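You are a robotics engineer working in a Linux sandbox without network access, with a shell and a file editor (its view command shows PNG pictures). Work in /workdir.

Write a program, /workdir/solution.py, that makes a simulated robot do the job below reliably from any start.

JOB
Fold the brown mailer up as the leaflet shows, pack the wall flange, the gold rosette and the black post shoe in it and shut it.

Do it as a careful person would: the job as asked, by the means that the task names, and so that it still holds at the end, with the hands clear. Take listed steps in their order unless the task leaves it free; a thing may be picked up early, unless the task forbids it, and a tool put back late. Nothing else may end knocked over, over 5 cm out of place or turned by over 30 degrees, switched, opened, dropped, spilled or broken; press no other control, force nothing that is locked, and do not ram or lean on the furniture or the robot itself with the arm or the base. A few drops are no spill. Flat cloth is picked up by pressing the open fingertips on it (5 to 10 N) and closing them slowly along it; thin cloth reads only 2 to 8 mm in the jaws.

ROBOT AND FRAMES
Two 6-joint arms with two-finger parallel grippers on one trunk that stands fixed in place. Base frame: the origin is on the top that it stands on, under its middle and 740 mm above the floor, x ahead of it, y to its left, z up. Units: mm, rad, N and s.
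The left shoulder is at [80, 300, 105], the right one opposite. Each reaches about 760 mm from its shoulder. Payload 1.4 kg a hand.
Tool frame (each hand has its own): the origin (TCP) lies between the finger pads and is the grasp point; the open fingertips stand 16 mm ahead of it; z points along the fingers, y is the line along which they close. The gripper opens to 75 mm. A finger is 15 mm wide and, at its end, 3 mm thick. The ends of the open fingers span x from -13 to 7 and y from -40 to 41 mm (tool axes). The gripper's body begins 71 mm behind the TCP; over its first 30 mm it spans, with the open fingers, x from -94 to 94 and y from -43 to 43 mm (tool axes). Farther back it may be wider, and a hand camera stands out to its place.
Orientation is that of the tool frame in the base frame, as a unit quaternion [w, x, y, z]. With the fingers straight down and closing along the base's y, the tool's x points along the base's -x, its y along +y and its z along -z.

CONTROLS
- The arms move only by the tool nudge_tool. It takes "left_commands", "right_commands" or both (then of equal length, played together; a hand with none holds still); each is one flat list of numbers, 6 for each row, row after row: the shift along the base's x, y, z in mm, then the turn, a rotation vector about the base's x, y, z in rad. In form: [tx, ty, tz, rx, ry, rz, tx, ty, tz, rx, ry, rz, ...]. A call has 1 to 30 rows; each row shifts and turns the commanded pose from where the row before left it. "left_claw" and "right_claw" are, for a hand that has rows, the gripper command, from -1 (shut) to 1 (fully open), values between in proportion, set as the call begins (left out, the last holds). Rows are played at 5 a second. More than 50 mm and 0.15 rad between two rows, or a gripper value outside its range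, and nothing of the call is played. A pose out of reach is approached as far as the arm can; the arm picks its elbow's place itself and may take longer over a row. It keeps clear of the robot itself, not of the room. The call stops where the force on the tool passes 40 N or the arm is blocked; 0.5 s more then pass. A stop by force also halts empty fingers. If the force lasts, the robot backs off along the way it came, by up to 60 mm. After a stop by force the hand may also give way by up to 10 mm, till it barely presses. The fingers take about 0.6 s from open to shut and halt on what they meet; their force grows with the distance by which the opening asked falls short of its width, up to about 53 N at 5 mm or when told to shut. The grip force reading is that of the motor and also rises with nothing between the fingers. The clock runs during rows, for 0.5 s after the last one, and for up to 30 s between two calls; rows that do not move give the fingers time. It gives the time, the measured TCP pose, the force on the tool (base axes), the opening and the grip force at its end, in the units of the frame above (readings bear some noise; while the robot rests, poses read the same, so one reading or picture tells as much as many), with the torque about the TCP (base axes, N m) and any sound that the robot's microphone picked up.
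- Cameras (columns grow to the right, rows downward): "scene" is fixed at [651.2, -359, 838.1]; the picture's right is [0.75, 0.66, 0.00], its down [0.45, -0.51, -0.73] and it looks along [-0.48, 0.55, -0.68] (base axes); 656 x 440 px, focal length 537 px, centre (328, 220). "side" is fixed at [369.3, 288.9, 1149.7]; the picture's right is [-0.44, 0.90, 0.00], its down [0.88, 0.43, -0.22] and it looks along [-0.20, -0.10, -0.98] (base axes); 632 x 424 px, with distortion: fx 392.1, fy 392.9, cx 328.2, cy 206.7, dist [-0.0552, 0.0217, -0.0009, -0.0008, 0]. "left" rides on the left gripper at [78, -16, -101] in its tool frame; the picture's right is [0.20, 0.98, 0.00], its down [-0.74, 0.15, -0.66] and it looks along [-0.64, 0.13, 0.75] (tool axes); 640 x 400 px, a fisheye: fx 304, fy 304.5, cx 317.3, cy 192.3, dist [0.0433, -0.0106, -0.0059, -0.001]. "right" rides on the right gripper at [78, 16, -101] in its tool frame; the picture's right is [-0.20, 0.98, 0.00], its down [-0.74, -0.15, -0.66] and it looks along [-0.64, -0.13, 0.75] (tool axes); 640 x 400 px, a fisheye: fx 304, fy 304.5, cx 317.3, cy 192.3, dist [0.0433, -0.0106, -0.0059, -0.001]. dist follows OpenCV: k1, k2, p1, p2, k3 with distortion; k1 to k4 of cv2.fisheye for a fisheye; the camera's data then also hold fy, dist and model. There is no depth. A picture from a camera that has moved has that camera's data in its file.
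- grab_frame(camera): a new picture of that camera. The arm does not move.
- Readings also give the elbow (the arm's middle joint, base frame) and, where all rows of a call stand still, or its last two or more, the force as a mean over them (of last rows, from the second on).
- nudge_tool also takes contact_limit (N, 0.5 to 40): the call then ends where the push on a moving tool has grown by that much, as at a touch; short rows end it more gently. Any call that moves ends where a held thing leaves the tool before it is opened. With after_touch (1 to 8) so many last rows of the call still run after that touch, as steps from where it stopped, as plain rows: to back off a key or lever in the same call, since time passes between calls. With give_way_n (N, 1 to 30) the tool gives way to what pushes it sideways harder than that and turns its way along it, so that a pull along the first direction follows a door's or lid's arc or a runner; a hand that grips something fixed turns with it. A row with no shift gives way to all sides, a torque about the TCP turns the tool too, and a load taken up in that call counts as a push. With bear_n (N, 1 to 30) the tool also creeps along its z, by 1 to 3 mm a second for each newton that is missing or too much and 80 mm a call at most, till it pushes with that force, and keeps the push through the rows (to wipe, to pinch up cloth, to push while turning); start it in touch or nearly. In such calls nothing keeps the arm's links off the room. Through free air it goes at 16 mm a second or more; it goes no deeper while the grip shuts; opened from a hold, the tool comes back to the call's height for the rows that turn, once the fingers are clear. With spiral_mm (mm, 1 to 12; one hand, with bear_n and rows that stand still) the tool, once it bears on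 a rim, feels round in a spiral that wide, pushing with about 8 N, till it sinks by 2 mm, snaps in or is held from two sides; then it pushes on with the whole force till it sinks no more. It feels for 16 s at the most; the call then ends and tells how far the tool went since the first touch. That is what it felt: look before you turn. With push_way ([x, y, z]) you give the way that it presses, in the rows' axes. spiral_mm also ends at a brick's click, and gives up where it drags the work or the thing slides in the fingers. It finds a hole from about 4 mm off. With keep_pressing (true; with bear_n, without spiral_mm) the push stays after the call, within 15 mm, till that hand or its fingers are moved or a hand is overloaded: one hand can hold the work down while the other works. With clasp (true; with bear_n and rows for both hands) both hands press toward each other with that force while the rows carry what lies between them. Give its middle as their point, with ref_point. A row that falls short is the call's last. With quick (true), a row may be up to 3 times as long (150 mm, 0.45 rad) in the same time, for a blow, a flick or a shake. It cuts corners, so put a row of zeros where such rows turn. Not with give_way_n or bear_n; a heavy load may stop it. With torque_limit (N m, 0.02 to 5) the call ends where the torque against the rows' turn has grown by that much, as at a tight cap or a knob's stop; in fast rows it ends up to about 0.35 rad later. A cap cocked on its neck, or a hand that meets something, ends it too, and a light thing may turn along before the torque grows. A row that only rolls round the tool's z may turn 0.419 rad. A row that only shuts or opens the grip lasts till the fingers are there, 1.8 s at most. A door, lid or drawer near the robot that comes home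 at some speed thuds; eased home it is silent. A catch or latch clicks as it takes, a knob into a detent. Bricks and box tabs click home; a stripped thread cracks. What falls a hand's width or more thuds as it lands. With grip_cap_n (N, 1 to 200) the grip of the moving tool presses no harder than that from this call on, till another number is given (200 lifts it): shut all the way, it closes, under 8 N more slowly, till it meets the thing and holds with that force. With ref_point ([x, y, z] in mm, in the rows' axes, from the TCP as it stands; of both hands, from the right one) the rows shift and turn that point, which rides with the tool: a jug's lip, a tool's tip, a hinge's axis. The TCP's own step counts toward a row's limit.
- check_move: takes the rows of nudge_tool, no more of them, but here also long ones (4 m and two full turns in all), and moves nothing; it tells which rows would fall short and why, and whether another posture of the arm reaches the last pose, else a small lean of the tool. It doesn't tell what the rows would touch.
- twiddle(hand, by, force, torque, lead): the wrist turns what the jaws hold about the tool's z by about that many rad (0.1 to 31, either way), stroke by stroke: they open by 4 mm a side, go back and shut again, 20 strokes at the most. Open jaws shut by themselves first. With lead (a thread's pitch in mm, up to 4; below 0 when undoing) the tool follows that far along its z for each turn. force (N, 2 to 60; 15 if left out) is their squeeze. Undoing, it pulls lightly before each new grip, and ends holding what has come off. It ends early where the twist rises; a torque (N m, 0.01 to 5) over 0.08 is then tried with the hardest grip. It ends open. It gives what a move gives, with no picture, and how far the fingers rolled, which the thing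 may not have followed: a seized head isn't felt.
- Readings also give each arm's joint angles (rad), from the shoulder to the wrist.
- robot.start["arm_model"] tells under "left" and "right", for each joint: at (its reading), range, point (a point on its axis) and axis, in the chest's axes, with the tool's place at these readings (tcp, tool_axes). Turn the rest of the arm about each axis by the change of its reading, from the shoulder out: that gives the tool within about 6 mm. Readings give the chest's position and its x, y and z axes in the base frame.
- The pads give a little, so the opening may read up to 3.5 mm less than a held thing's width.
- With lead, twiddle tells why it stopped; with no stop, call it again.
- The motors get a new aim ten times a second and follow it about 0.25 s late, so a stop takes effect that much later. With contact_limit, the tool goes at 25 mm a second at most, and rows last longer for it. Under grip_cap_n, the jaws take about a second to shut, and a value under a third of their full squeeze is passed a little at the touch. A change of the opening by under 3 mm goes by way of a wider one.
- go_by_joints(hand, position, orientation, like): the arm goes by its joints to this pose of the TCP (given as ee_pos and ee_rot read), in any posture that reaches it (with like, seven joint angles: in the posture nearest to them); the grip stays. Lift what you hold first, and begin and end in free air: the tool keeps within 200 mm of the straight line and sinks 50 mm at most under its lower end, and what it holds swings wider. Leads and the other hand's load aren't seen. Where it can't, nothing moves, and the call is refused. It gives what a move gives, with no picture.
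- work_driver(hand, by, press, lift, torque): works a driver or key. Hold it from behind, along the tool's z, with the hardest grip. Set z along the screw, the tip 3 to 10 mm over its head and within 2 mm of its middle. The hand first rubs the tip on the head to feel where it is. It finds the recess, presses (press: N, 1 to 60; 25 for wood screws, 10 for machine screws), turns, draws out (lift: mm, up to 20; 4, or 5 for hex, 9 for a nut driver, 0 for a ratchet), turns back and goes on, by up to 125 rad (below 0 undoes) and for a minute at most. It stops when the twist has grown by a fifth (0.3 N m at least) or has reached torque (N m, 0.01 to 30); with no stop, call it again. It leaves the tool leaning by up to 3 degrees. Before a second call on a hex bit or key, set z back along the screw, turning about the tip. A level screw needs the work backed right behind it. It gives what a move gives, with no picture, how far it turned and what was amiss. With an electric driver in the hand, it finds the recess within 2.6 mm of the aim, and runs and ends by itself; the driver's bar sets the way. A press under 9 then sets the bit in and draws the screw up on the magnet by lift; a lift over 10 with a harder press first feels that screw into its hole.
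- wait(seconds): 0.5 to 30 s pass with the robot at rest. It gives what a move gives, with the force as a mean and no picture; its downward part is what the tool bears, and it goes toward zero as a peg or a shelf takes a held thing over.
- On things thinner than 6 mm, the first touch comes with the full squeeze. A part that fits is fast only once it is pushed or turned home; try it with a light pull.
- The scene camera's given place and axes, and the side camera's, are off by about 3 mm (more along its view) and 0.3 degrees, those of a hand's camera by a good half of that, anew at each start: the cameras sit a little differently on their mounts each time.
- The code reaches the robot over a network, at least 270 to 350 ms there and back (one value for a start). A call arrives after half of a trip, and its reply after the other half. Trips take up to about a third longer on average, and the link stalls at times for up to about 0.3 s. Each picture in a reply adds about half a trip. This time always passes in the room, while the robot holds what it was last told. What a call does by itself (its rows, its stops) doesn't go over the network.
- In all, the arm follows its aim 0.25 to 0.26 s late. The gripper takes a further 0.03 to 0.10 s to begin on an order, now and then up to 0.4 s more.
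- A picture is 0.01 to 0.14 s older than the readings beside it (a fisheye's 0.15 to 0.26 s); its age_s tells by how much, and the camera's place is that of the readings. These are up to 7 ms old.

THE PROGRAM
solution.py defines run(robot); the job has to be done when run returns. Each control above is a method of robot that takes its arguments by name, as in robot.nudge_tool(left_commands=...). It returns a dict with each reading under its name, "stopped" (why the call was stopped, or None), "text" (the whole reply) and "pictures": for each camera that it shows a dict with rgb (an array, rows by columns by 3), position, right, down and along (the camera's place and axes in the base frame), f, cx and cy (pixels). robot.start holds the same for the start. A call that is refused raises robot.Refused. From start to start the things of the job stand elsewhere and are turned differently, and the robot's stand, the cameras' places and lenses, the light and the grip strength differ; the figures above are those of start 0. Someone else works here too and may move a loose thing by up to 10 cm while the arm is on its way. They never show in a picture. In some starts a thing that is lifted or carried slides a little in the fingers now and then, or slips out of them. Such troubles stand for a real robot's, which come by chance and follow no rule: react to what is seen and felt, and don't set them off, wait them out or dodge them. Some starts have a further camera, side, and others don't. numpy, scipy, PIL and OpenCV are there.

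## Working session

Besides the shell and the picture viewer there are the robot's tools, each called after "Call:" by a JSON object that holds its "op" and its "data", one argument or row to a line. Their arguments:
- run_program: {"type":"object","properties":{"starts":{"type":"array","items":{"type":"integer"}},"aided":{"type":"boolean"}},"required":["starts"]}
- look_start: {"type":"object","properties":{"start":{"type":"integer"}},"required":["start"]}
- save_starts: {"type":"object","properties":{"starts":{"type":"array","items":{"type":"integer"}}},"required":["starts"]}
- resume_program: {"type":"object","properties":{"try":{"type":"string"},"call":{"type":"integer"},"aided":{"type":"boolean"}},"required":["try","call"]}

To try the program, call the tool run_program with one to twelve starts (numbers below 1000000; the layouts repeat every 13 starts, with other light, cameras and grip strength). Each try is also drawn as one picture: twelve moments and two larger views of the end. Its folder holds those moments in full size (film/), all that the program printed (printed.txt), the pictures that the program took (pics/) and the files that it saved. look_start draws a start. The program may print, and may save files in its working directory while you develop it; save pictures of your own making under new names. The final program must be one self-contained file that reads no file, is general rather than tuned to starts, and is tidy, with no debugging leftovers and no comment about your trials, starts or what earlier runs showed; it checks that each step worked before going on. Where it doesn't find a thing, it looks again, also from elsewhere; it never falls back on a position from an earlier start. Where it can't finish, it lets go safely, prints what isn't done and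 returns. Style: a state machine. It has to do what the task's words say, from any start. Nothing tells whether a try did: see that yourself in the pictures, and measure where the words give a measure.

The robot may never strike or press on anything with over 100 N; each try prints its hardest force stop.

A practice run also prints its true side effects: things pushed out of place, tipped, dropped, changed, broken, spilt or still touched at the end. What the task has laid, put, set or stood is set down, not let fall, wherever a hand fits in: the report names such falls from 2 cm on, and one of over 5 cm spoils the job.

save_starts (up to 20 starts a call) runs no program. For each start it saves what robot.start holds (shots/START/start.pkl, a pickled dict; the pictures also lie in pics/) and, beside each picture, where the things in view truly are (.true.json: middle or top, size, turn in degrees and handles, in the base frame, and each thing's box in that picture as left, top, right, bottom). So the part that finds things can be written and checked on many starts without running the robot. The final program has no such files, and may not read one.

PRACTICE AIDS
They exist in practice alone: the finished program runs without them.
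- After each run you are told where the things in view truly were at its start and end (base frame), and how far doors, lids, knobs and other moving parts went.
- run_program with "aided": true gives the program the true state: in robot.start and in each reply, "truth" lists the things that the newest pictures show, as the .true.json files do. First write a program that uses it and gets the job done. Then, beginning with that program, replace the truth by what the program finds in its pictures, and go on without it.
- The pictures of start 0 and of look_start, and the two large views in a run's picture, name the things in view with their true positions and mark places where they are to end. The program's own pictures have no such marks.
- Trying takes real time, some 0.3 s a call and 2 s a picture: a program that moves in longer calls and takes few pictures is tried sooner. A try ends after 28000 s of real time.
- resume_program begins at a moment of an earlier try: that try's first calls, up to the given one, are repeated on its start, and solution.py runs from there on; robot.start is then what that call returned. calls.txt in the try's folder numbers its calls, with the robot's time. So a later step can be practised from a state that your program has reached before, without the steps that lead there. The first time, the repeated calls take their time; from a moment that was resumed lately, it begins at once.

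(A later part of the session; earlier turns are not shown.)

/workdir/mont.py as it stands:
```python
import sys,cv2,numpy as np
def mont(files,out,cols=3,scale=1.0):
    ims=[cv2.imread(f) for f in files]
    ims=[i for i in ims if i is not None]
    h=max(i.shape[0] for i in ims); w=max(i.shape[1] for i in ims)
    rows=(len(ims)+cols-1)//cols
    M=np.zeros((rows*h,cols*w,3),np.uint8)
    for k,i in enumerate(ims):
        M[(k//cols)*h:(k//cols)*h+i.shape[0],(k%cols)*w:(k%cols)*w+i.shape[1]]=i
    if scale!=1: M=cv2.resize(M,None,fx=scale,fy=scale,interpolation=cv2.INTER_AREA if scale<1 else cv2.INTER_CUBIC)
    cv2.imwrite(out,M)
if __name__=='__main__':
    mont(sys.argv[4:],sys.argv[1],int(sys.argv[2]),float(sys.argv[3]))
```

```bash
cd /workdir; ls; ls src dev runs; wc -l src/* dev/*.py
```

```text
dev
last.sh
lay.py
mont.py
pics
runs
shots
solution.py
src
start0
v
dev:
__pycache__
cal1.pkl
cal12.pkl
cam.py
e24.py
g1.py
g2.py
g3.py
g4.py
guard.npy
guard.py
guardS.pkl
h.py
k0.py
kin.py
lib0.py
lib1.py
lib2.py
load.py
log.txt
shape.py
t1.py
t10.py
t11.py
t2.py
t3.py
t4.py
t5.py
t6.py
t7.py
t8.py
t9.py

runs:
002_start11
003_start12
004_start12
005_start12
006_start12
007_start12
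008_start12
009_start12
010_start12
011_start12
012_start12
013_start12
014_start12
015_start12
016_start1
016_start12
017_start1
018_start1
019_start1
020_start1
021_start1
022_start1
023_start12
024_start12
025_start12
026_start12
027_start12

src:
m0_head.py
m1_arm.py
m2_mailer.py
m4_plan.py
m5_body.py
m6_ops.py
  116 src/m0_head.py
  164 src/m1_arm.py
  102 src/m2_mailer.py
  136 src/m4_plan.py
  104 src/m5_body.py
  162 src/m6_ops.py
   39 dev/cam.py
   35 dev/e24.py
   16 dev/g1.py
   29 dev/g2.py
   37 dev/g3.py
   27 dev/g4.py
   12 dev/guard.py
   67 dev/h.py
   18 dev/k0.py
   58 dev/kin.py
   98 dev/lib0.py
   54 dev/lib1.py
  110 dev/lib2.py
    4 dev/load.py
   13 dev/shape.py
   29 dev/t1.py
   12 dev/t10.py
   16 dev/t11.py
   55 dev/t2.py
   14 dev/t3.py
   14 dev/t4.py
   29 dev/t5.py
   27 dev/t6.py
   24 dev/t7.py
   29 dev/t8.py
   17 dev/t9.py
 1667 total
```

```bash
cd /workdir; cat src/m0_head.py src/m1_arm.py src/m2_mailer.py
```

```text
"""Fold a roll-end mailer, pack three fittings in it and shut it.

Lengths are in mm, angles in degrees (joint angles in rad). A pose is a 4 x 4 matrix. A hand's pose
is that of the point midway between its fingertips, with the tool's axes.
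"""
import itertools
from dataclasses import dataclass, field

import cv2
import numpy as np
from scipy.ndimage import map_coordinates
from scipy.optimize import least_squares
from scipy.spatial.transform import Rotation

LEFT, RIGHT = "left", "right"
HANDS = (LEFT, RIGHT)
SIGN = {LEFT: 1.0, RIGHT: -1.0}
OTHER = {LEFT: RIGHT, RIGHT: LEFT}
EX, EY, EZ = np.eye(3)


class Setback(Exception):
    """A step did not go as planned; it may be tried again after a new look."""


class GiveUp(Exception):
    """The job cannot be finished."""


# ------------------------------------------------------------------------------------ geometry

def sin(angle):
    return np.sin(np.radians(angle))


def cos(angle):
    return np.cos(np.radians(angle))


def wrap(angle):
    return (angle + 180) % 360 - 180


def vec(*values):
    return np.array(values, float)


def norm(v):
    return np.linalg.norm(v, axis=-1)


def rotation(axis, radians):
    """Rotation matrices about one unit axis, for any array of angles."""
    k = np.cross(np.eye(3), axis)
    a = np.asarray(radians, float)[..., None, None]
    return np.eye(3) + np.sin(a) * k + (1 - np.cos(a)) * (k @ k)


def rotvec(matrix):
    return Rotation.from_matrix(matrix).as_rotvec()


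def frame(axes, origin):
    axes, origin = np.asarray(axes, float), np.asarray(origin, float)
    out = np.zeros(np.broadcast_shapes(axes.shape[:-2], origin.shape[:-1]) + (4, 4))
    out[..., :3, :3], out[..., :3, 3], out[..., 3, 3] = axes, origin, 1
    return out


def shift(offset):
    return frame(np.eye(3), offset)


def turn(axis, angle, about=(0, 0, 0)):
    """A turn about the line along axis through the point about."""
    r = rotation(axis, np.radians(angle))
    return frame(r, about - r @ np.asarray(about, float))


def inverse(pose):
    r = np.swapaxes(pose[..., :3, :3], -1, -2)
    return frame(r, -(r @ pose[..., :3, 3:])[..., 0])


def carry(pose, points):
    """Points (n x 3) given in a pose's axes, in the axes that the pose is given in."""
    return points @ np.swapaxes(pose[..., :3, :3], -1, -2) + pose[..., None, :3, 3]


def on_table(place):
    """The pose of a place (x, y, yaw) on the table."""
    place = np.asarray(place, float)
    return frame(rotation(EZ, np.radians(place[..., 2])), place * (1, 1, 0))


def blend(a, b, steps):
    """Poses on the straight way from a (left out) to b."""
    t = np.arange(1, steps + 1)[:, None] / steps
    spin = Rotation.from_rotvec(t * rotvec(b[:3, :3] @ a[:3, :3].T)).as_matrix()
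    return list(frame(spin @ a[:3, :3], a[:3, 3] + t * (b[:3, 3] - a[:3, 3])))


def hand_at(point, up, camera, tilt=0):
    """The hand with its fingertips at point and its wrist along up, then tilted towards its camera."""
    return frame(np.stack([camera, np.cross(camera, up), -up], 1), point) @ turn(EY, -tilt)


def cylinder_gap(points, centre, radius, top):
    out = np.hypot(points[..., 0] - centre[0], points[..., 1] - centre[1]) - radius
    over = points[..., 2] - top
    return np.hypot(np.maximum(out, 0), np.maximum(over, 0)) + np.minimum(np.maximum(out, over), 0)


def block_gap(points, pose, half):
    d = np.abs((points - pose[:3, 3]) @ pose[:3, :3]) - half
    return norm(np.maximum(d, 0)) + np.minimum(d.max(-1), 0)


# ---------------------------------------------------------------------------------------- arms

JOINT_LOW = vec(-2.58309, -1.53589, 0.03491, -1.53589, 0.03491, -2.05949)
JOINT_HIGH = vec(3.01942, 2.05949, 3.05433, 1.53589, 3.10669, 2.05949)
STIFFNESS = vec(80, 80, 80, 10, 10, 10) * 1000          # N mm / rad
SAG = np.radians([0, 0.065, 0.065, 0.45, 0.45, 0])      # give beyond the encoders, per N m of weight
UPPER_ARM, FOREARM, WRIST = 264.0, vec(245, 0, 60), 74.0
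TCP_TO_TIPS = shift((-3, 0, 16))
WRIST_TO_TIPS = vec(41, 0, 182.3)
TOOL_AXES = np.array([[0, 0, 1.0], [0, 1, 0], [-1, 0, 0]])

# Spheres (x, distance from the pad, height over the tips, radius) that fill a finger and the rest of the hand.
FINGER = np.array([(3, 4, 14, 4), (-6, 4, 14, 4), (4, 6, 26, 6.5), (-8, 6, 26, 6.5), (-20, 5, 26, 5),
                   (2, 9, 38, 9), (-15, 9, 38, 9), (-34, 7, 38, 7), (-1, 12, 52, 12), (-24, 12, 52, 12),
                   (-45, 11, 52, 11), (-62, 9, 54, 9), (-4, 15, 66, 15), (-30, 15, 66, 15), (-55, 14, 66, 14),
                   (-82, 12, 68, 12)], float)
PALM = np.array([(x, y, 86, 13) for x in (0, -27, -54, -81) for y in (-32, -11, 11, 32)]
                + [(-41, 0, d, 30) for d in (115, 145)]
                + [(-78, 0, 106, 14), (15, -4, 131, 9), (35, -7, 131, 9), (55, -11, 130, 9), (91, -16, 122, 22)], float)
# The corners of the larger shape that the controller keeps clear of the robot itself.
GUARDED = np.array([(13, 42, -6), (3, -48, -8), (-117, 42, -106), (0, 75, -86), (-69, 72, -77), (-128, -30, -94),
                    (10, -68, -83), (-71, -83, -93), (103, -19, -146), (78, -26, -91), (-82, -16, -136),
                    (35, -16, -164), (-41, 0, -46)], float)


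@dataclass
class Links:
    """Points on the joints' axes, from the shoulder out, the axes themselves and the hand's pose."""
    points: list
    axes: list
    pose: np.ndarray


def forward(hand, q):
    s = SIGN[hand]
    q = np.asarray(q, float)
    base = vec(60, 300 * s, 105) + 0 * q[..., :3]
    r1 = rotation(EZ, -s * q[..., 0])
    r2 = r1 @ rotation(EY, q[..., 1])
    r3 = r2 @ rotation(EY, q[..., 2] - np.pi / 2)
    r4 = r3 @ rotation(EY, q[..., 3])
    r5 = r4 @ rotation(EZ, s * (q[..., 4] - np.pi / 2))
    tool = r5 @ rotation(EX, -s * q[..., 5]) @ TOOL_AXES
    shoulder = base + 20 * r1[..., 0]
    elbow = shoulder + UPPER_ARM * r2[..., 2]
    knuckle = elbow + r3 @ FOREARM
    wrist = knuckle + WRIST * r4[..., 0]
    across = r1[..., 1]
    return Links([base, shoulder, elbow, knuckle, wrist, wrist],
                 [-s * r1[..., 2], across, across, across, s * r4[..., 2], -s * r5[..., 0]],
                 frame(tool, wrist + tool @ WRIST_TO_TIPS))


def backward(hand, pose):
    """Joint angles for a pose, and by how many degrees the arm falls short of being stretched or folded."""
    s = SIGN[hand]
    tool = pose[..., :3, :3]
    d = pose[..., :3, 3] - tool @ WRIST_TO_TIPS - vec(60, 300 * s, 105)
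    heading = np.arctan2(d[..., 1], d[..., 0])
    local = rotation(EZ, -heading) @ tool
    swing = np.arcsin(np.clip(local[..., 1, 2], -1, 1))
    pitch = (np.arctan2(-local[..., 2, 2], local[..., 0, 2]) + np.pi / 2) % (2 * np.pi) - np.pi / 2
    out = np.hypot(d[..., 0], d[..., 1]) - 20 - WRIST * np.cos(pitch)
    rise = d[..., 2] + WRIST * np.sin(pitch)
    fore = norm(FOREARM)
    c = (out ** 2 + rise ** 2 - UPPER_ARM ** 2 - fore ** 2) / (2 * UPPER_ARM * fore)
    bend = np.arccos(np.clip(c, -1, 1))
    q2 = np.arctan2(out, rise) - np.arctan2(fore * np.sin(bend), UPPER_ARM + fore * np.cos(bend))
    q3 = bend + np.arctan2(FOREARM[2], FOREARM[0])
    roll = rotation(EZ, -swing) @ rotation(EY, -pitch) @ local @ TOOL_AXES.T
    q = np.stack([-s * heading, q2, q3, pitch - q2 - q3 + np.pi / 2, np.pi / 2 + s * swing,
                  -s * np.arctan2(roll[..., 2, 1], roll[..., 1, 1])], -1)
    return q, 100 * (0.93 - np.abs(c))


def joint_margin(q):
    return np.degrees(np.minimum(q - JOINT_LOW, JOINT_HIGH - q).min(-1))


def joint_torques(links, force, point):
    return np.stack([(np.cross(point - p, force) * a).sum(-1) for p, a in zip(links.points, links.axes)], -1)


def sag(hand, q):
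    links = forward(hand, q)
    _, shoulder, elbow, knuckle, wrist, _ = links.points
    centre = links.pose[..., :3, 3] - 106 * links.pose[..., :3, 2]
    masses = ((1.2, (shoulder + elbow) / 2), (1.0, (elbow + knuckle) / 2), (0.45, (knuckle + wrist) / 2),
              (0.4, wrist), (0.7, centre))
    return SAG * sum(joint_torques(links, -9.81e-3 * mass * EZ, point) * (np.arange(6) <= i + 1)
                     for i, (mass, point) in enumerate(masses))


def hand_spheres(hand, opening):
    """Centres, in the hand's axes, and radii."""
    fingers = [FINGER[:, :3] * (1, s, -1) + (0, s * opening / 2, 0) for s in (1, -1)]
    return (np.vstack(fingers + [PALM[:, :3] * (1, SIGN[hand], -1)]),
            np.concatenate([FINGER[:, 3], FINGER[:, 3], PALM[:, 3]]))


def along(a, b, fractions):
    return a[..., None, :] + (b - a)[..., None, :] * np.asarray(fractions, float)[:, None]


def arm_spheres(hand, links, opening):
    _, shoulder, elbow, knuckle, wrist, _ = links.points
    centres, radii = hand_spheres(hand, opening)
    parts = [carry(links.pose, centres), along(wrist, knuckle, (0, 0.5, 1)),
             along(knuckle, elbow, np.arange(1, 7) / 6), along(elbow, shoulder, np.arange(1, 7) / 6)]
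    return np.concatenate(parts, -2), np.concatenate([radii, [38] * 3, [33] * 6, [42] * 6])


def guarded_points(hand, links):
    _, _, elbow, knuckle, wrist, _ = links.points
    return np.concatenate([carry(links.pose, GUARDED * (1, SIGN[hand], 1)), wrist[..., None, :],
                           along(knuckle, elbow, np.arange(6) / 5)], -2)


def body_gap(hand, links):
    """How far the arm is from where the controller stops it short of the robot's own body."""
    points = guarded_points(hand, links)
    own = points[..., :len(GUARDED) + 1, :]
    shoulder, upper = links.points[1][..., None, :], (links.points[2] - links.points[1])[..., None, :]
    t = np.clip(((own - shoulder) * upper).sum(-1, keepdims=True) / UPPER_ARM ** 2, 0, 1)
    return np.minimum.reduce([cylinder_gap(points, (0, 0), 24, 1e4).min(-1),
                              cylinder_gap(points, (0, 0), 50, 85).min(-1),
                              cylinder_gap(own, (30, 300 * SIGN[hand]), 86, 137).min(-1),
                              norm(own - shoulder - t * upper).min(-1) - 47])


def arms_gap(a, b):
    """The same between the guarded points of two arms."""
    square = (a * a).sum(-1)[..., :, None] + (b * b).sum(-1)[..., None, :] - 2 * a @ np.swapaxes(b, -1, -2)
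    return np.sqrt(np.maximum(square.min((-1, -2)), 0)) - 32


class Arm:
    """One arm, with the offsets between what its motors read and where it truly is."""

    def __init__(self, hand):
        self.hand = hand
        self.offsets = np.zeros(9)      # six joints, then the mount
        self.aim = None                 # the joint angles last commanded
        self.q = None                   # the joint angles last read
        self.opening = 75.0
        self.force = np.zeros(3)

    def links(self, q=None, offsets=None):
        q = self.q if q is None else q
        offsets = self.offsets if offsets is None else offsets
        links = forward(self.hand, q + offsets[:6] + sag(self.hand, q))
        return Links([p + offsets[6:] for p in links.points], links.axes, shift(offsets[6:]) @ links.pose)

    @property
    def pose(self):
        return self.links().pose

    def solve(self, pose):
        """Motor angles that truly bring the hand to pose, and their margin in degrees."""
        q, slack = backward(self.hand, shift(-self.offsets[6:]) @ pose)
        q = q - self.offsets[:6] - sag(self.hand, q)
        return q, np.minimum(slack, joint_margin(q))


# -------------------------------------------------------------------------------------- mailer
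# The mailer's own axes: the origin is under the middle of its base, y points to the lid, z up.

CARD = 3.0


@dataclass
class Panel:
    """A convex piece of the blank, hinged to its parent; out points from the hinge across the piece."""
    parent: str
    hinge: np.ndarray
    out: np.ndarray
    outline: np.ndarray

    def __post_init__(self):
        self.hinge, self.out = vec(*self.hinge, CARD / 2), vec(*self.out, 0)
        self.axis = np.cross(self.out, EZ)
        ring = np.array(self.outline, float)
        edges = np.roll(ring, -1, 0) - ring
        if (ring[:, 0] * edges[:, 1] - ring[:, 1] * edges[:, 0]).sum() < 0:
            ring = ring[::-1]
            edges = np.roll(ring, -1, 0) - ring
        self.outline = ring
        self.normals = edges[:, ::-1] * (1, -1) / norm(edges)[:, None]
        self.reach = (self.normals * ring).sum(1)

    def beyond(self, points):
        """How far points of the flat blank lie outside the outline."""
        return (points[..., :2] @ self.normals.T - self.reach).max(-1)


def cut_blank():
    def strip(half, near, far):
        return [(-half, near), (half, near), (half, far), (-half, far)]

    tuck = [(82.5, 237.3), (82.5, 281), (79.8, 291), (72.5, 298.3), (62.5, 301)]
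    panels = {"base": Panel("", (0, 0), (0, 1), strip(98.2, -56.5, 56.5)),
              "front": Panel("base", (0, -56.5), (0, -1), strip(95, -56.5, -127)),
              "back": Panel("base", (0, 56.5), (0, 1), strip(95, 56.5, 127.5)),
              "lid": Panel("back", (0, 127.5), (0, 1), strip(87, 127.5, 237.3)),
              "tuck": Panel("lid", (0, 237.3), (0, 1), tuck + [(-x, y) for x, y in tuck[::-1]])}
    ear = np.array([(95, 59.5), (143, 59.5), (147, 63), (147, 108.5), (123, 123.5), (95, 125.5)])
    wing = np.array([(87, 130.5), (97, 132), (108, 136.5), (120, 144), (127, 150), (140, 165), (149, 177.5),
                     (149, 208), (87, 229.5)])
    for s in (1, -1):
        def side(parent, near, far, half_near, half_far):
            return Panel(parent, (s * near, 0), (s, 0), [(s * near, -half_near), (s * far, -half_far),
                                                         (s * far, half_far), (s * near, half_near)])

        panels["front ear", s] = Panel("front", (s * 95, -86), (s, 0), ear * (s, -1))
        panels["back ear", s] = Panel("back", (s * 95, 86), (s, 0), ear * (s, 1))
        panels["wing", s] = Panel("lid", (s * 87, 193), (s, 0), wing * (s, 1))
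        panels["outer", s] = side("base", 98.2, 169.2, 57.5, 57.5)
        panels["top", s] = side(("outer", s), 169.2, 176, 53, 53)
        panels["inner", s] = side(("top", s), 176, 245, 53, 48)
    return panels


PANELS = cut_blank()
HINGES = [name for name in PANELS if name != "base"]


def unfold(angles):
    """For each panel, the pose that takes it from the flat blank to where these hinge angles put it."""
    poses = {"base": np.eye(4)}
    for name in HINGES:
        panel = PANELS[name]
        poses[name] = poses[panel.parent] @ turn(panel.axis, angles[name], panel.hinge)
    return poses


def card_gap(angles, centres, radii, skip=()):
    """The least gap between spheres, given in the mailer's axes, and its panels."""
    gap = np.full(centres.shape[:-2], 1e3)
    for name, pose in unfold(angles).items():
        if name not in skip:
            local = (centres - pose[:3, 3]) @ pose[:3, :3]
            apart = np.hypot(np.maximum(PANELS[name].beyond(local), 0), local[..., 2] - CARD / 2)
            gap = np.minimum(gap, (apart - radii).min(-1) - CARD / 2)
    return gap


def card_points(angles):
    """Points along all edges of the mailer, in its own axes."""
    points = []
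    for name, pose in unfold(angles).items():
        ring = PANELS[name].outline
        for a, b in zip(ring, np.roll(ring, -1, 0)):
            n = int(norm(b - a) // 45) + 1
            points.append(carry(pose, along(vec(*a, CARD / 2), vec(*b, CARD / 2), np.arange(n) / n)))
    return np.vstack(points)


def set_after(held):
    """The angle to which a crease springs back after being held at an angle."""
    return 0.63 * (held - 8)


def held_for(rest):
    return rest / 0.63 + 8
```

```bash
cd /workdir; cat src/m4_plan.py src/m5_body.py
```

```text
# ------------------------------------------------------------------------------------ planning

AMPLE = 25.0        # a margin (mm) beyond which more is no better
BENCH_X = (-190.0, 436.0)       # things stand on the table beyond this; it is free in between
BASE_X = (40.0, 292.0)          # the mailer's base is kept within this, well on the table


@dataclass
class World:
    """What is known of the things of the job."""
    place: np.ndarray = None                    # the mailer's x, y and yaw
    angles: dict = field(default_factory=lambda: dict.fromkeys(HINGES, 0.0))
    board: np.ndarray = None                    # the board's pose, if it has been seen

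    @property
    def pose(self):
        return on_table(self.place)

    def having(self, changes):
        return {**self.angles, **changes}

    def room_gap(self, points):
        """The gap between points and the things round the free middle of the table."""
        x, z = points[..., 0], points[..., 2]
        gap = 0.85 * (np.minimum(BENCH_X[1] - x, x - BENCH_X[0]) + 0.55 * z)
        if self.board is not None:
            gap = np.minimum(gap, block_gap(points, self.board, vec(55, 130, 33)))
        return gap

    def standing_room(self, places, angles):
        """How freely the mailer, folded like this, stands at each of these places."""
        points = carry(on_table(places), card_points(angles))
        raised = points[..., points.reshape(-1, *points.shape[-2:])[0, :, 2] > 12, :]
        gaps = [self.room_gap(points).min(-1) + 5]
        if raised.shape[-2]:
            gaps += [cylinder_gap(raised, centre, radius, top).min(-1) for centre, radius, top in
                     (((0, 0), 20, 1e4), ((0, 0), 48, 85), ((60, 300), 60, 250), ((60, -300), 60, 250))]
        base = carry(on_table(places), np.c_[PANELS["base"].outline, np.zeros(4)])[..., 0]
        return np.minimum.reduce(gaps + [np.minimum(BASE_X[1] - base, base - BASE_X[0]).min(-1) + AMPLE])


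@dataclass
class Stroke:
    """One hand's way of doing its share of a step: the key poses, in the mailer's axes."""
    hand: str
    poses: np.ndarray
    merit: float            # the margin to the card and the table, less what speaks against this way
    how: dict


def stroke(hand, keys, touched=(), penalty=0.0, **how):
    """keys: the hand's pose, its opening and the hinge angles at some moments of the stroke."""
    gap = AMPLE
    for pose, opening, angles in keys:
        centres, radii = hand_spheres(hand, opening)
        centres, n = carry(pose, centres), 2 * len(FINGER)
        gap = min(gap, 12 + 2 * card_gap(angles, centres[:n], radii[:n], touched),
                  8 + card_gap(angles, centres[n:], radii[n:]), 12 + 2 * (centres[:, 2] - radii).min())
    return Stroke(hand, np.array([key[0] for key in keys]), gap - penalty, how)


class Planner:
    def __init__(self, arms, world):
        self.arms, self.world = arms, world

    def margins(self, hand, poses):
        """The margin of each pose in the room, and the arm's guarded points there."""
        q, margin = self.arms[hand].solve(poses)
        links = forward(hand, q)
        points = guarded_points(hand, links)
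        return np.minimum.reduce([3 * margin, body_gap(hand, links), self.world.room_gap(points).min(-1) + 10]), points

    def rate(self, roles, places):
        """For each place of the mailer, the best score and the strokes, one for each role, that reach it."""
        frames = on_table(places)[:, None]
        rated = []
        for role in roles:
            rated.append([])
            for way in sorted((w for w in role if w.merit > 0), key=lambda w: -w.merit):
                margin, points = self.margins(way.hand, frames @ way.poses)
                margin = margin.min(-1)
                score = np.minimum(np.minimum(margin, AMPLE), way.merit) + 0.1 * way.merit + 0.02 * np.minimum(margin, 60)
                if score.max() > 0:
                    rated[-1].append((way, score, points.astype(np.float32)))
        best, chosen = np.full(len(places), -99.0), [None] * len(places)
        for team in itertools.product(*rated):
            if len({way.hand for way, _, _ in team}) < len(team):
                continue
            scores = np.array([score for _, score, _ in team])
            score = scores.min(0) + 0.05 * scores.mean(0)
            hopeful = np.flatnonzero(score > np.maximum(best, 0))
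            if len(team) == 2 and len(hopeful):
                apart = arms_gap(team[0][2][hopeful], team[1][2][hopeful]).min(-1)
                score[hopeful] = np.minimum(score[hopeful], apart)
            for i in hopeful[score[hopeful] > best[hopeful]]:
                best[i], chosen[i] = score[i], [way for way, _, _ in team]
        return best, chosen

    def free_margin(self, hand, q, card=True):
        """The margin of the arm at these joint angles to everything that it should not touch."""
        arm, other = self.arms[hand], self.arms[OTHER[hand]]
        read = forward(hand, q)
        centres, radii = arm_spheres(hand, arm.links(q), arm.opening)
        gaps = [3 * joint_margin(q) + 5, body_gap(hand, read) + 5,
                arms_gap(guarded_points(hand, read), guarded_points(other.hand, forward(other.hand, other.q))) + 5,
                (self.world.room_gap(centres) - radii).min(-1), (centres[..., 2] - radii).min(-1) - 15]
        if card and self.world.place is not None:
            local = (centres - self.world.pose[:3, 3]) @ self.world.pose[:3, :3]
            gaps.append(card_gap(self.world.angles, local, radii) - 8)
        return np.minimum.reduce(gaps)

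    def route(self, hand, goal):
        """Joint angles to pass through on a free way to goal."""
        start = self.arms[hand].q
        ends = np.minimum(self.free_margin(hand, np.array([start, goal])) - 2, AMPLE)

        def rating(stops):
            legs = np.concatenate([along(a, b, np.arange(1, 15) / 14) for a, b in zip(stops, stops[1:])], -2)
            travelled = np.cumsum(norm(np.diff(legs, axis=-2, prepend=start + 0 * legs[..., :1, :]) * vec(3, 3, 3, 2, 2, 1)), -1)
            wanted = np.minimum(np.minimum(ends[0] + 30 * travelled, ends[1] + 30 * (travelled[..., -1:] - travelled)), 18)
            return np.minimum((self.free_margin(hand, legs) - wanted).min(-1), 0) - travelled[..., -1]

        rng = np.random.default_rng(0)
        best, stops = rating([start, goal]), []
        direct = norm((goal - start) * vec(3, 3, 3, 2, 2, 1))
        for spread in (0.15, 0.3, 0.5, 0.2, 0.1):
            if best > -1.3 * direct - 1.5:
                break
            centre = stops or [start + (goal - start) / 3, goal - (goal - start) / 3]
            vias = [c + rng.normal(0, spread, (120, 6)) for c in centre]
            ratings = rating([start + 0 * vias[0], *vias, goal + 0 * vias[0]])
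            if ratings.max() > best:
                best, stops = ratings.max(), [via[ratings.argmax()] for via in vias]
        return stops + [goal]


# -------------------------------------------------------------------------------------- motion

@dataclass
class Push:
    """A pose to be kept while the hand pushes with a force, at the fingertip offset along its y."""
    pose: np.ndarray
    force: np.ndarray
    offset: float = 0.0


class Body:
    """Moves the arms through true poses and keeps their readings."""

    def __init__(self, robot, world):
        self.robot = robot
        self.arms = {hand: Arm(hand) for hand in HANDS}
        self.planner = Planner(self.arms, world)
        self.reply = None
        self.read(robot.start)
        for arm in self.arms.values():
            arm.aim = arm.q

    def read(self, reply):
        self.reply = reply
        for hand, arm in self.arms.items():
            w, x, y, z = reply[hand + "_ee_rot"]
            tcp = frame(Rotation.from_quat([x, y, z, w]).as_matrix(), reply[hand + "_ee_pos"])
            arm.q = backward(hand, tcp @ TCP_TO_TIPS)[0]
            arm.opening = reply[hand + "_gripper_width"]
            arm.force = np.array(reply[hand + "_ft_force"])

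    def wait(self, seconds):
        self.read(self.robot.wait(seconds=seconds))

    def aim_for(self, hand, target):
        """The soft joints push as hard as their aim lies beyond where they are."""
        pose = target.pose if isinstance(target, Push) else target
        q, margin = self.arms[hand].solve(pose)
        if margin < -4:
            raise Setback("a pose is out of reach")
        if isinstance(target, Push):
            links = self.arms[hand].links(q)
            q = q + joint_torques(links, target.force, pose[:3, 3] + target.offset * pose[:3, 1]) / STIFFNESS
        return np.clip(q, JOINT_LOW + 0.003, JOINT_HIGH - 0.003)

    def play(self, aims, openings=None, step=45.0, **options):
        """Take the arms through lists of joint angles; tells whether they got through."""
        count = max(len(path) for path in aims.values())
        paths = {h: np.array([self.arms[h].aim, *path] + [path[-1]] * (count - len(path))) for h, path in aims.items()}
        rows = {h: [path[0]] for h, path in paths.items()}
        for i in range(count):
            for parts in itertools.count(1):
                legs = {h: along(path[i], path[i + 1], np.arange(parts + 1) / parts) for h, path in paths.items()}
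                steps = np.vstack([self.commands(h, leg) for h, leg in legs.items()])
                if norm(steps[:, :3]).max() < step and norm(steps[:, 3:]).max() < 0.14 * min(1, 0.3 + step / 45):
                    break
            for h, leg in legs.items():
                rows[h] += list(leg[1:])
        for first in range(0, len(rows[next(iter(rows))]) - 1, 30):
            call = dict(options)
            for h, path in rows.items():
                part = np.array(path[first:first + 31])
                call[h + "_commands"] = self.commands(h, part).ravel().tolist()
                self.arms[h].aim = part[-1]
                if openings and h in openings:
                    call[h + "_claw"] = float(np.clip(openings[h] / 37.5 - 1, -1, 1))
            self.read(self.robot.nudge_tool(**call))
            if self.reply["stopped"] or any("out of reach" in key for key in self.reply):
                for h in rows:
                    self.arms[h].aim = self.arms[h].q
                return False
        return True

    @staticmethod
    def commands(hand, q):
        tcp = forward(hand, q).pose @ inverse(TCP_TO_TIPS)
        spin = rotvec(tcp[1:, :3, :3] @ np.swapaxes(tcp[:-1, :3, :3], 1, 2))
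        return np.hstack([np.diff(tcp[:, :3, 3], axis=0), spin])

    def move_both(self, targets, openings=None, **options):
        aims = {hand: [self.aim_for(hand, t) for t in path] for hand, path in targets.items()}
        if not self.play(aims, openings, **options):
            raise Setback("a move was stopped")

    def move(self, hand, *targets, opening=None, **options):
        self.move_both({hand: targets}, None if opening is None else {hand: opening}, **options)

    def grip(self, openings, force=200):
        """Set the fingers of the hands named and give them time; returns nothing, the arms hold the openings."""
        self.play({hand: [self.arms[hand].aim] * 3 for hand in openings}, openings, grip_cap_n=force)

    def travel(self, hand, pose, opening=None):
        """Go round whatever is in the way to a pose in free air."""
        goal = self.aim_for(hand, pose)
        if not self.play({hand: self.planner.route(hand, goal)}, None if opening is None else {hand: opening}):
            raise Setback("the arm was stopped on its way")

    def park(self, hand):
        heading = vec(cos(28), SIGN[hand] * sin(28), 0)
        rest = hand_at(vec(60, 300 * SIGN[hand], 150) + 300 * heading, EZ, -heading, 25)
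        if norm(self.arms[hand].pose[:3, 3] - rest[:3, 3]) > 40:
            self.travel(hand, rest)
```

```bash
cd /workdir; cat src/m6_ops.py dev/load.py dev/h.py dev/t11.py; cat last.sh
```

```text
# ------------------------------------------------------------------------------- folding steps

FLAP_LENGTH = {"front": 70.5, "back ear": 52.0, "front ear": 52.0, "inner": 69.0}
FLAP_SPOTS = {"front": (-78, -45, 45, 78), "back ear": (0,), "inner": (0,)}     # along the hinge


def kind(name):
    return name if isinstance(name, str) else name[0]


def backed(pose, distance):
    """The hand drawn back along its fingers."""
    return pose @ shift((0, 0, -distance))


def raised(pose, height):
    return shift(height * EZ) @ pose


def flap_angle(angles, name):
    """The slope of a flap that lies on the table; an inner wall hangs on three creases."""
    if kind(name) == "inner":
        return sum(angles[part, name[1]] for part in ("outer", "top", "inner"))
    return angles[name]


def prise_ways(world, name):
    """One fingertip presses on the crease, the other nips the flap's edge, and the hand rolls over."""
    panel, length, slope = PANELS[name], FLAP_LENGTH[kind(name)], flap_angle(world.angles, name)
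    opening = min(75.0, length * cos(slope) + 11)
    inset = opening - length * cos(slope) - 5.5
    ways = []
    for hand, spot, side, tilt, roll in itertools.product(HANDS, FLAP_SPOTS[kind(name)], (1, -1), (0, 15, 30), (50, 42, 34)):
        pivot = panel.hinge + spot * panel.axis - inset * panel.out + CARD / 2 * EZ
        level = hand_at(pivot + opening / 2 * panel.out, EZ, side * panel.axis, tilt)
        keys = [(raised(level, 45), opening, world.angles)]
        keys += [(turn(panel.axis, a, pivot) @ level, opening, world.having({name: world.angles[name] + a})) for a in (0, roll)]
        ways.append(stroke(hand, keys, (name, panel.parent, "base"), (50 - roll) / 2 + tilt / 8,
                           level=level, pivot=pivot, opening=opening, roll=roll))
    return [ways]


def prise(job, name, way):
    body, arm, box, panel, hand = job.body, job.body.arms[way.hand], job.world.pose, PANELS[name], way.hand
    level, pivot, opening = way.how["level"], way.how["pivot"], way.how["opening"]
    inward = -np.sign(level[:3, 1] @ panel.out)
    down = turn(panel.axis, -2.6, pivot) @ level
    body.travel(hand, box @ raised(down, 45), opening)
    body.move(hand, box @ raised(down, 8), Push(box @ down, -20 * EZ, inward * opening / 2), step=12)
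    body.grip({hand: opening - 11}, 25)
    body.grip({hand: 0}, 5)
    span = arm.opening
    if span < opening - 18:
        body.move(hand, box @ raised(down, 30), opening=opening)
        raise Setback("the fingertip missed the flap's edge")
    slid = (inverse(box) @ arm.pose)[:3, 3] - down[:3, 3]
    level = shift(slid @ panel.out * panel.out) @ level
    pivot = level[:3, 3] - span / 2 * panel.out
    rolled = [box @ turn(panel.axis, a, pivot) @ level for a in np.linspace(4, way.how["roll"], 7)]
    body.move(hand, *[Push(pose, -18 * EZ, inward * span / 2) for pose in rolled])
    body.wait(2.5)
    body.move(hand, Push(raised(rolled[-1], 1), -8 * EZ, inward * span / 2))
    body.grip({hand: span + 12})
    body.move(hand, backed(rolled[-1], 15), raised(backed(rolled[-1], 30), 25))
    job.world.angles[name] = set_after(world_angle := job.world.angles[name] + way.how["roll"])


def hold_on(name, point, heading, side):
    """The hand on the flat blank with a point of a panel between its pads and its wrist off along heading."""
    panel = PANELS[name]
    up = cos(heading) * panel.out + sin(heading) * panel.axis
    return hand_at(panel.hinge + point[0] * panel.out + point[1] * panel.axis, up, side * np.cross(up, EZ))


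def clasping(hand, name, hold, states, opening=24.0, approach=45.0, touched=(), penalty=0.0, **how):
    """A stroke in which the hand takes a panel between its pads and leads it through these hinge angles."""
    poses = [unfold(angles)[name] @ hold for angles in states]
    keys = [(backed(poses[0], approach), opening, states[0]), (poses[0], opening, states[0])]
    keys += [(pose, 3.0, angles) for pose, angles in zip(poses[1:], states[1:])]
    return stroke(hand, keys, (name, *touched), penalty, name=name, hold=hold, opening=opening, approach=approach, **how)


def upright_holds(name):
    """Ways to hold a flap that stands up from the table, with how far the hand is tilted."""
    depth = {"front": 38, "back ear": 26, "inner": 38}[kind(name)]
    return [(hold_on(name, (depth, spot), 0, side) @ turn(EY, -tilt), tilt)
            for spot in FLAP_SPOTS[kind(name)] for side in (1, -1) for tilt in (0, 15, 30)]


def crease_ways(world, name, rest):
    """Take a raised flap between the pads and bend it so far that it springs back to rest."""
    first, last = max(world.angles[name], 78), held_for(rest)
    states = [world.having({name: a}) for a in (first, (first + last) / 2, last)]
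    return [[clasping(hand, name, hold, states, penalty=tilt / 8, rest=rest)
             for hand in HANDS for hold, tilt in upright_holds(name)]]


def take_flap(job, way):
    """Close the pads on a flap that stands up from the table, bringing it nearly upright if it is low."""
    body, world, hand, name, hold = job.body, job.world, way.hand, way.how["name"], way.how["hold"]
    panel, length, box = PANELS[name], FLAP_LENGTH[kind(name)], world.pose
    slope = world.angles[name]
    upright = max(slope, 78)
    goal = unfold(world.having({name: upright}))[name] @ hold
    start, opening = goal, way.how["opening"]
    if upright - slope > 8:
        depth = min((hold[:3, 3] - panel.hinge) @ panel.out, max(length * cos(upright - slope) - 22, 14))
        near, far = depth * np.tan(np.radians(upright - slope)), length * sin(upright - slope)
        opening = far - near + 18
        up = cos(upright) * panel.out + sin(upright) * EZ
        outward = sin(upright) * panel.out - cos(upright) * EZ
        start = shift((depth - (goal[:3, 3] - panel.hinge) @ up) * up + (near + far) / 2 * outward) @ goal
        start = raised(start, max(0, 5 - start[2, 3] + opening / 2 * cos(upright)))
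    body.travel(hand, box @ raised(backed(start, 30), 20), opening)
    body.move(hand, box @ backed(start, 20), box @ start, step=20)
    body.grip({hand: 0}, 15)
    if start is not goal:
        body.move(hand, *[box @ pose for pose in blend(start, goal @ shift((0, 0, -6)), 8)])
    body.grip({hand: 0})
    world.angles[name] = upright
    if not 1.0 < body.arms[hand].opening < 6.5:
        let_go(job, hand)
        raise Setback("the flap is not between the pads")
    return locate_by_hold(job, hand, name)


def locate_by_hold(job, hand, name):
    """The pads centre the flap: correct the mailer's place for that and return the hold as it now is."""
    world = job.world
    pose = job.body.arms[hand].pose
    panel = world.pose @ unfold(world.angles)[name]
    off = (inverse(panel) @ pose)[2, 3] - CARD / 2
    normal = panel[:2, 2]
    world.place[:2] += off * normal / (normal @ normal)
    return inverse(world.pose @ unfold(world.angles)[name]) @ pose


def lead(job, hand, name, hold, goal, press=0.0, **options):
    """Lead the held panel to other hinge angles."""
    world = job.world
    steps = int(max(abs(goal[k] - world.angles[k]) for k in goal) // 8) + 1
    states = [world.having({k: world.angles[k] + (a - world.angles[k]) * (i + 1) / steps for k, a in goal.items()})
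              for i in range(steps)]
    job.body.move(hand, *[Push(world.pose @ unfold(a)[name] @ hold, -press * EZ) for a in states], **options)
    world.angles.update(goal)


def let_go(job, hand, opening=26.0, distance=45.0):
    body = job.body
    body.grip({hand: opening})
    pose = body.arms[hand].pose
    body.move(hand, backed(pose, distance / 2), backed(pose, distance))


def crease(job, name, way):
    hold, rest = take_flap(job, way), way.how["rest"]
    lead(job, way.hand, name, hold, {name: held_for(rest)}, press=3)
    job.body.wait(5)
    lead(job, way.hand, name, hold, {name: rest})
    let_go(job, way.hand)
import glob
def source(pat='m*.py'): return ''.join(open(f).read() for f in sorted(glob.glob('/workdir/src/'+pat)))
def load(g,pat='m*.py'):
    for f in sorted(glob.glob('/workdir/src/'+pat)): exec(compile(open(f).read(),f,'exec'),g)
"""dev harness: truth-based looks, logging"""
import sys,os,pickle,glob,time,traceback
sys.path.insert(0,'/workdir/dev')
from load import load
load(globals())
np.set_printoptions(precision=1,suppress=True,linewidth=200)
LOG=open('log.txt','w')
def log(*a): print(*a,file=LOG,flush=True)
NAMES={'front wall':'front','back wall':'back','lid':'lid','tuck flap':'tuck'}
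for w,s in (('left',-1),('right',1)):
    for a,b in (('front ear','front ear'),('back ear','back ear'),('outer wall','outer'),('wall top','top'),('inner wall','inner'),('lid wing','wing')): NAMES[w+' '+a]=(b,s)
def short(n): return n if isinstance(n,str) else ('R' if n[1]>0 else 'L')+{'front ear':'Fe','back ear':'Be','outer':'o','top':'t','inner':'i','wing':'w'}[n[0]]
def fmt(a,seen=None): return ' '.join(f"{short(n)}={v:.0f}{'' if seen is None or n in seen else '?'}" for n,v in a.items() if abs(v)>1)
class Spy:
    def __init__(s,r): s.r=r; s.n=0; s.start=dict(r.start); s.Refused=r.Refused; s.shots=[]; s.tag=''; s.last=r.start
    def __getattr__(s,n):
        def f(**k):
            r=getattr(s.r,n)(**k); s.n+=1
            if 'left_ee_pos' in r: s.last=r
            if n=='nudge_tool':
                ex={a:str(b)[:110] for a,b in r.items() if b and('out of reach' in a or a=='stopped' or 'sound' in a or 'heard' in a)}
                log(s.n,*[f"{h[0].upper()}{np.array(r[h+'_ee_pos']).round().astype(int)} F{np.array(r[h+'_ft_force']).round().astype(int)} w{r[h+'_gripper_width']:.1f}" for h in HANDS if h+'_commands' in k],ex or '')
                if 'click' in r['text'] or 'thud' in r['text']: log('   SOUND',[l for l in r['text'].split('\n') if 'click' in l or 'thud' in l])
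            if n=='grab_frame':
                c=k['camera']; p=r['pictures'][c]
                pickle.dump(dict(cam=c,tag=s.tag,pic=p,truth=r.get('truth'),read={a:b for a,b in s.last.items() if a not in('pictures','truth','text')}),open(f'p{s.n:03d}.pkl','wb'))
                cv2.imwrite(f's{s.n:03d}_{c}_{s.tag}.png',p['rgb'][:,:,::-1])
            return r
        return f
class Dev:
    def __init__(s,robot):
        s.robot=Spy(robot); s.world=World(); s.truth={}
        s.start=int(os.getcwd().split('start')[-1].split('_')[0]); resumed='arm_model' not in robot.start
        if 'left_ee_pos' not in s.robot.start: s.robot.start=s.robot.wait(seconds=.5)
        s.body=Body(s.robot,s.world); s.planner=s.body.planner
        for h,x in pickle.load(open(f'/workdir/dev/cal{s.start}.pkl','rb')).items(): s.body.arms[h].offsets=x
        s.note(robot.start.get('truth') or [])
        for f in glob.glob(f'/workdir/shots/{s.start}/pics/*.true.json'):
            import json
            for t in json.load(open(f))['things']:
                if t['name']=='gold rosette': s.world.board=on_table([*t['centre'][:2],t['yaw']])
    def note(s,T):
        seen=set()
        for t in T:
            s.truth[t['name']]=t; n=NAMES.get(t['name'].replace('brown mailer ',''))
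            if n: s.world.angles[n]=t['now']; seen.add(n)
            if t['name']=='brown mailer': s.world.place=vec(*t['centre'][:2],t['yaw']); seen.add('base')
        return seen
    def look(s,tag='',cams=('side','scene'),keep=False):
        s.robot.tag=tag; seen=set(); old=(None if s.world.place is None else s.world.place.copy(),dict(s.world.angles))
        for c in cams: seen|=s.note(s.robot.grab_frame(camera=c)['truth'])
        log('   STATE',s.robot.n,tag,s.world.place,'tilt',s.truth['brown mailer']['tilt'],'' if 'base' in seen else 'OLD',fmt(s.world.angles,seen))
        if keep: s.world.place=old[0]; s.world.angles.update(old[1])
    def choose(s,roles,tag=''):
        t=time.time(); sc,ch=s.planner.rate(roles,s.world.place[None])
        if ch[0] is None: raise Setback(('no way',tag,[max(w.merit for w in r) for r in roles]))
        log('   WAY',tag,sc.round(1),[(w.hand,round(w.merit,1),{k:v for k,v in w.how.items() if np.isscalar(v)},w.poses[1 if len(w.poses)>1 else 0][:3,3]) for w in ch[0]],f'{time.time()-t:.1f}s')
        return ch[0]
    def err(s,h,pose):
        e=s.body.arms[h].pose; log('   err',h,s.world.pose[:3,:3].T@(e[:3,3]-pose[:3,3]),s.world.pose[:3,:3].T@np.degrees(rotvec(e[:3,:3]@pose[:3,:3].T)))
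def guarded(f):
    def run(robot):
        j=Dev(robot)
        try: f(j)
        except Exception as e:
            log('STOP',repr(e),[(os.path.basename(x.filename),x.lineno) for x in traceback.extract_tb(e.__traceback__)]); j.look('stop')
    return run
from h import *
import json
LAY={}
for s in range(13):
    for f in glob.glob(f'/workdir/shots/{s}/pics/*.true.json'):
        for t in json.load(open(f))['things']:
            if t['name']=='brown mailer': LAY.setdefault(s,{})['p']=vec(*t['centre'][:2],t['yaw'])
            if t['name']=='gold rosette': LAY.setdefault(s,{})['b']=on_table([*t['centre'][:2],t['yaw']])
def mk(s=None):
    w=World(); w.board=None if s is None else LAY[s]['b']; return w,Planner({h:Arm(h) for h in HANDS},w)
if __name__=='__main__':
    w,p=mk(); P=np.array([LAY[s]['p'] for s in range(13)])
    for n in ('front',('back ear',1),('back ear',-1),('inner',1),('inner',-1)):
        t=time.time(); a=p.rate(prise_ways(w,n),P); b=p.rate(crease_ways(w,n,88),P)
        print(n,round(time.time()-t,1)); print('  prise ',a[0].round(),[c and c[0].hand[0]+str(c[0].how['roll']) for c in a[1]]); print('  crease',b[0].round(),[c and c[0].hand[0] for c in b[1]])
        print('  room  ',w.standing_room(P,w.having({n:60})).round())
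#!/bin/bash
# usage: last.sh [cols scale glob]
d=$(ls -d /workdir/runs/* | tail -1); echo $d
sed -E "s, R\[[^]]*\] F\[[^]]*\] w75 $,," $d/log.txt > /tmp/l.txt; cut -c1-${W:-260} /tmp/l.txt | sed -e 's/the force on the tool changed by as much.*/touch/' | grep -E "${G:-.}"
[ -n "$1" ] && python3 /workdir/mont.py /workdir/v/a.png $1 $2 $d/s${3:-??_*}.png
```

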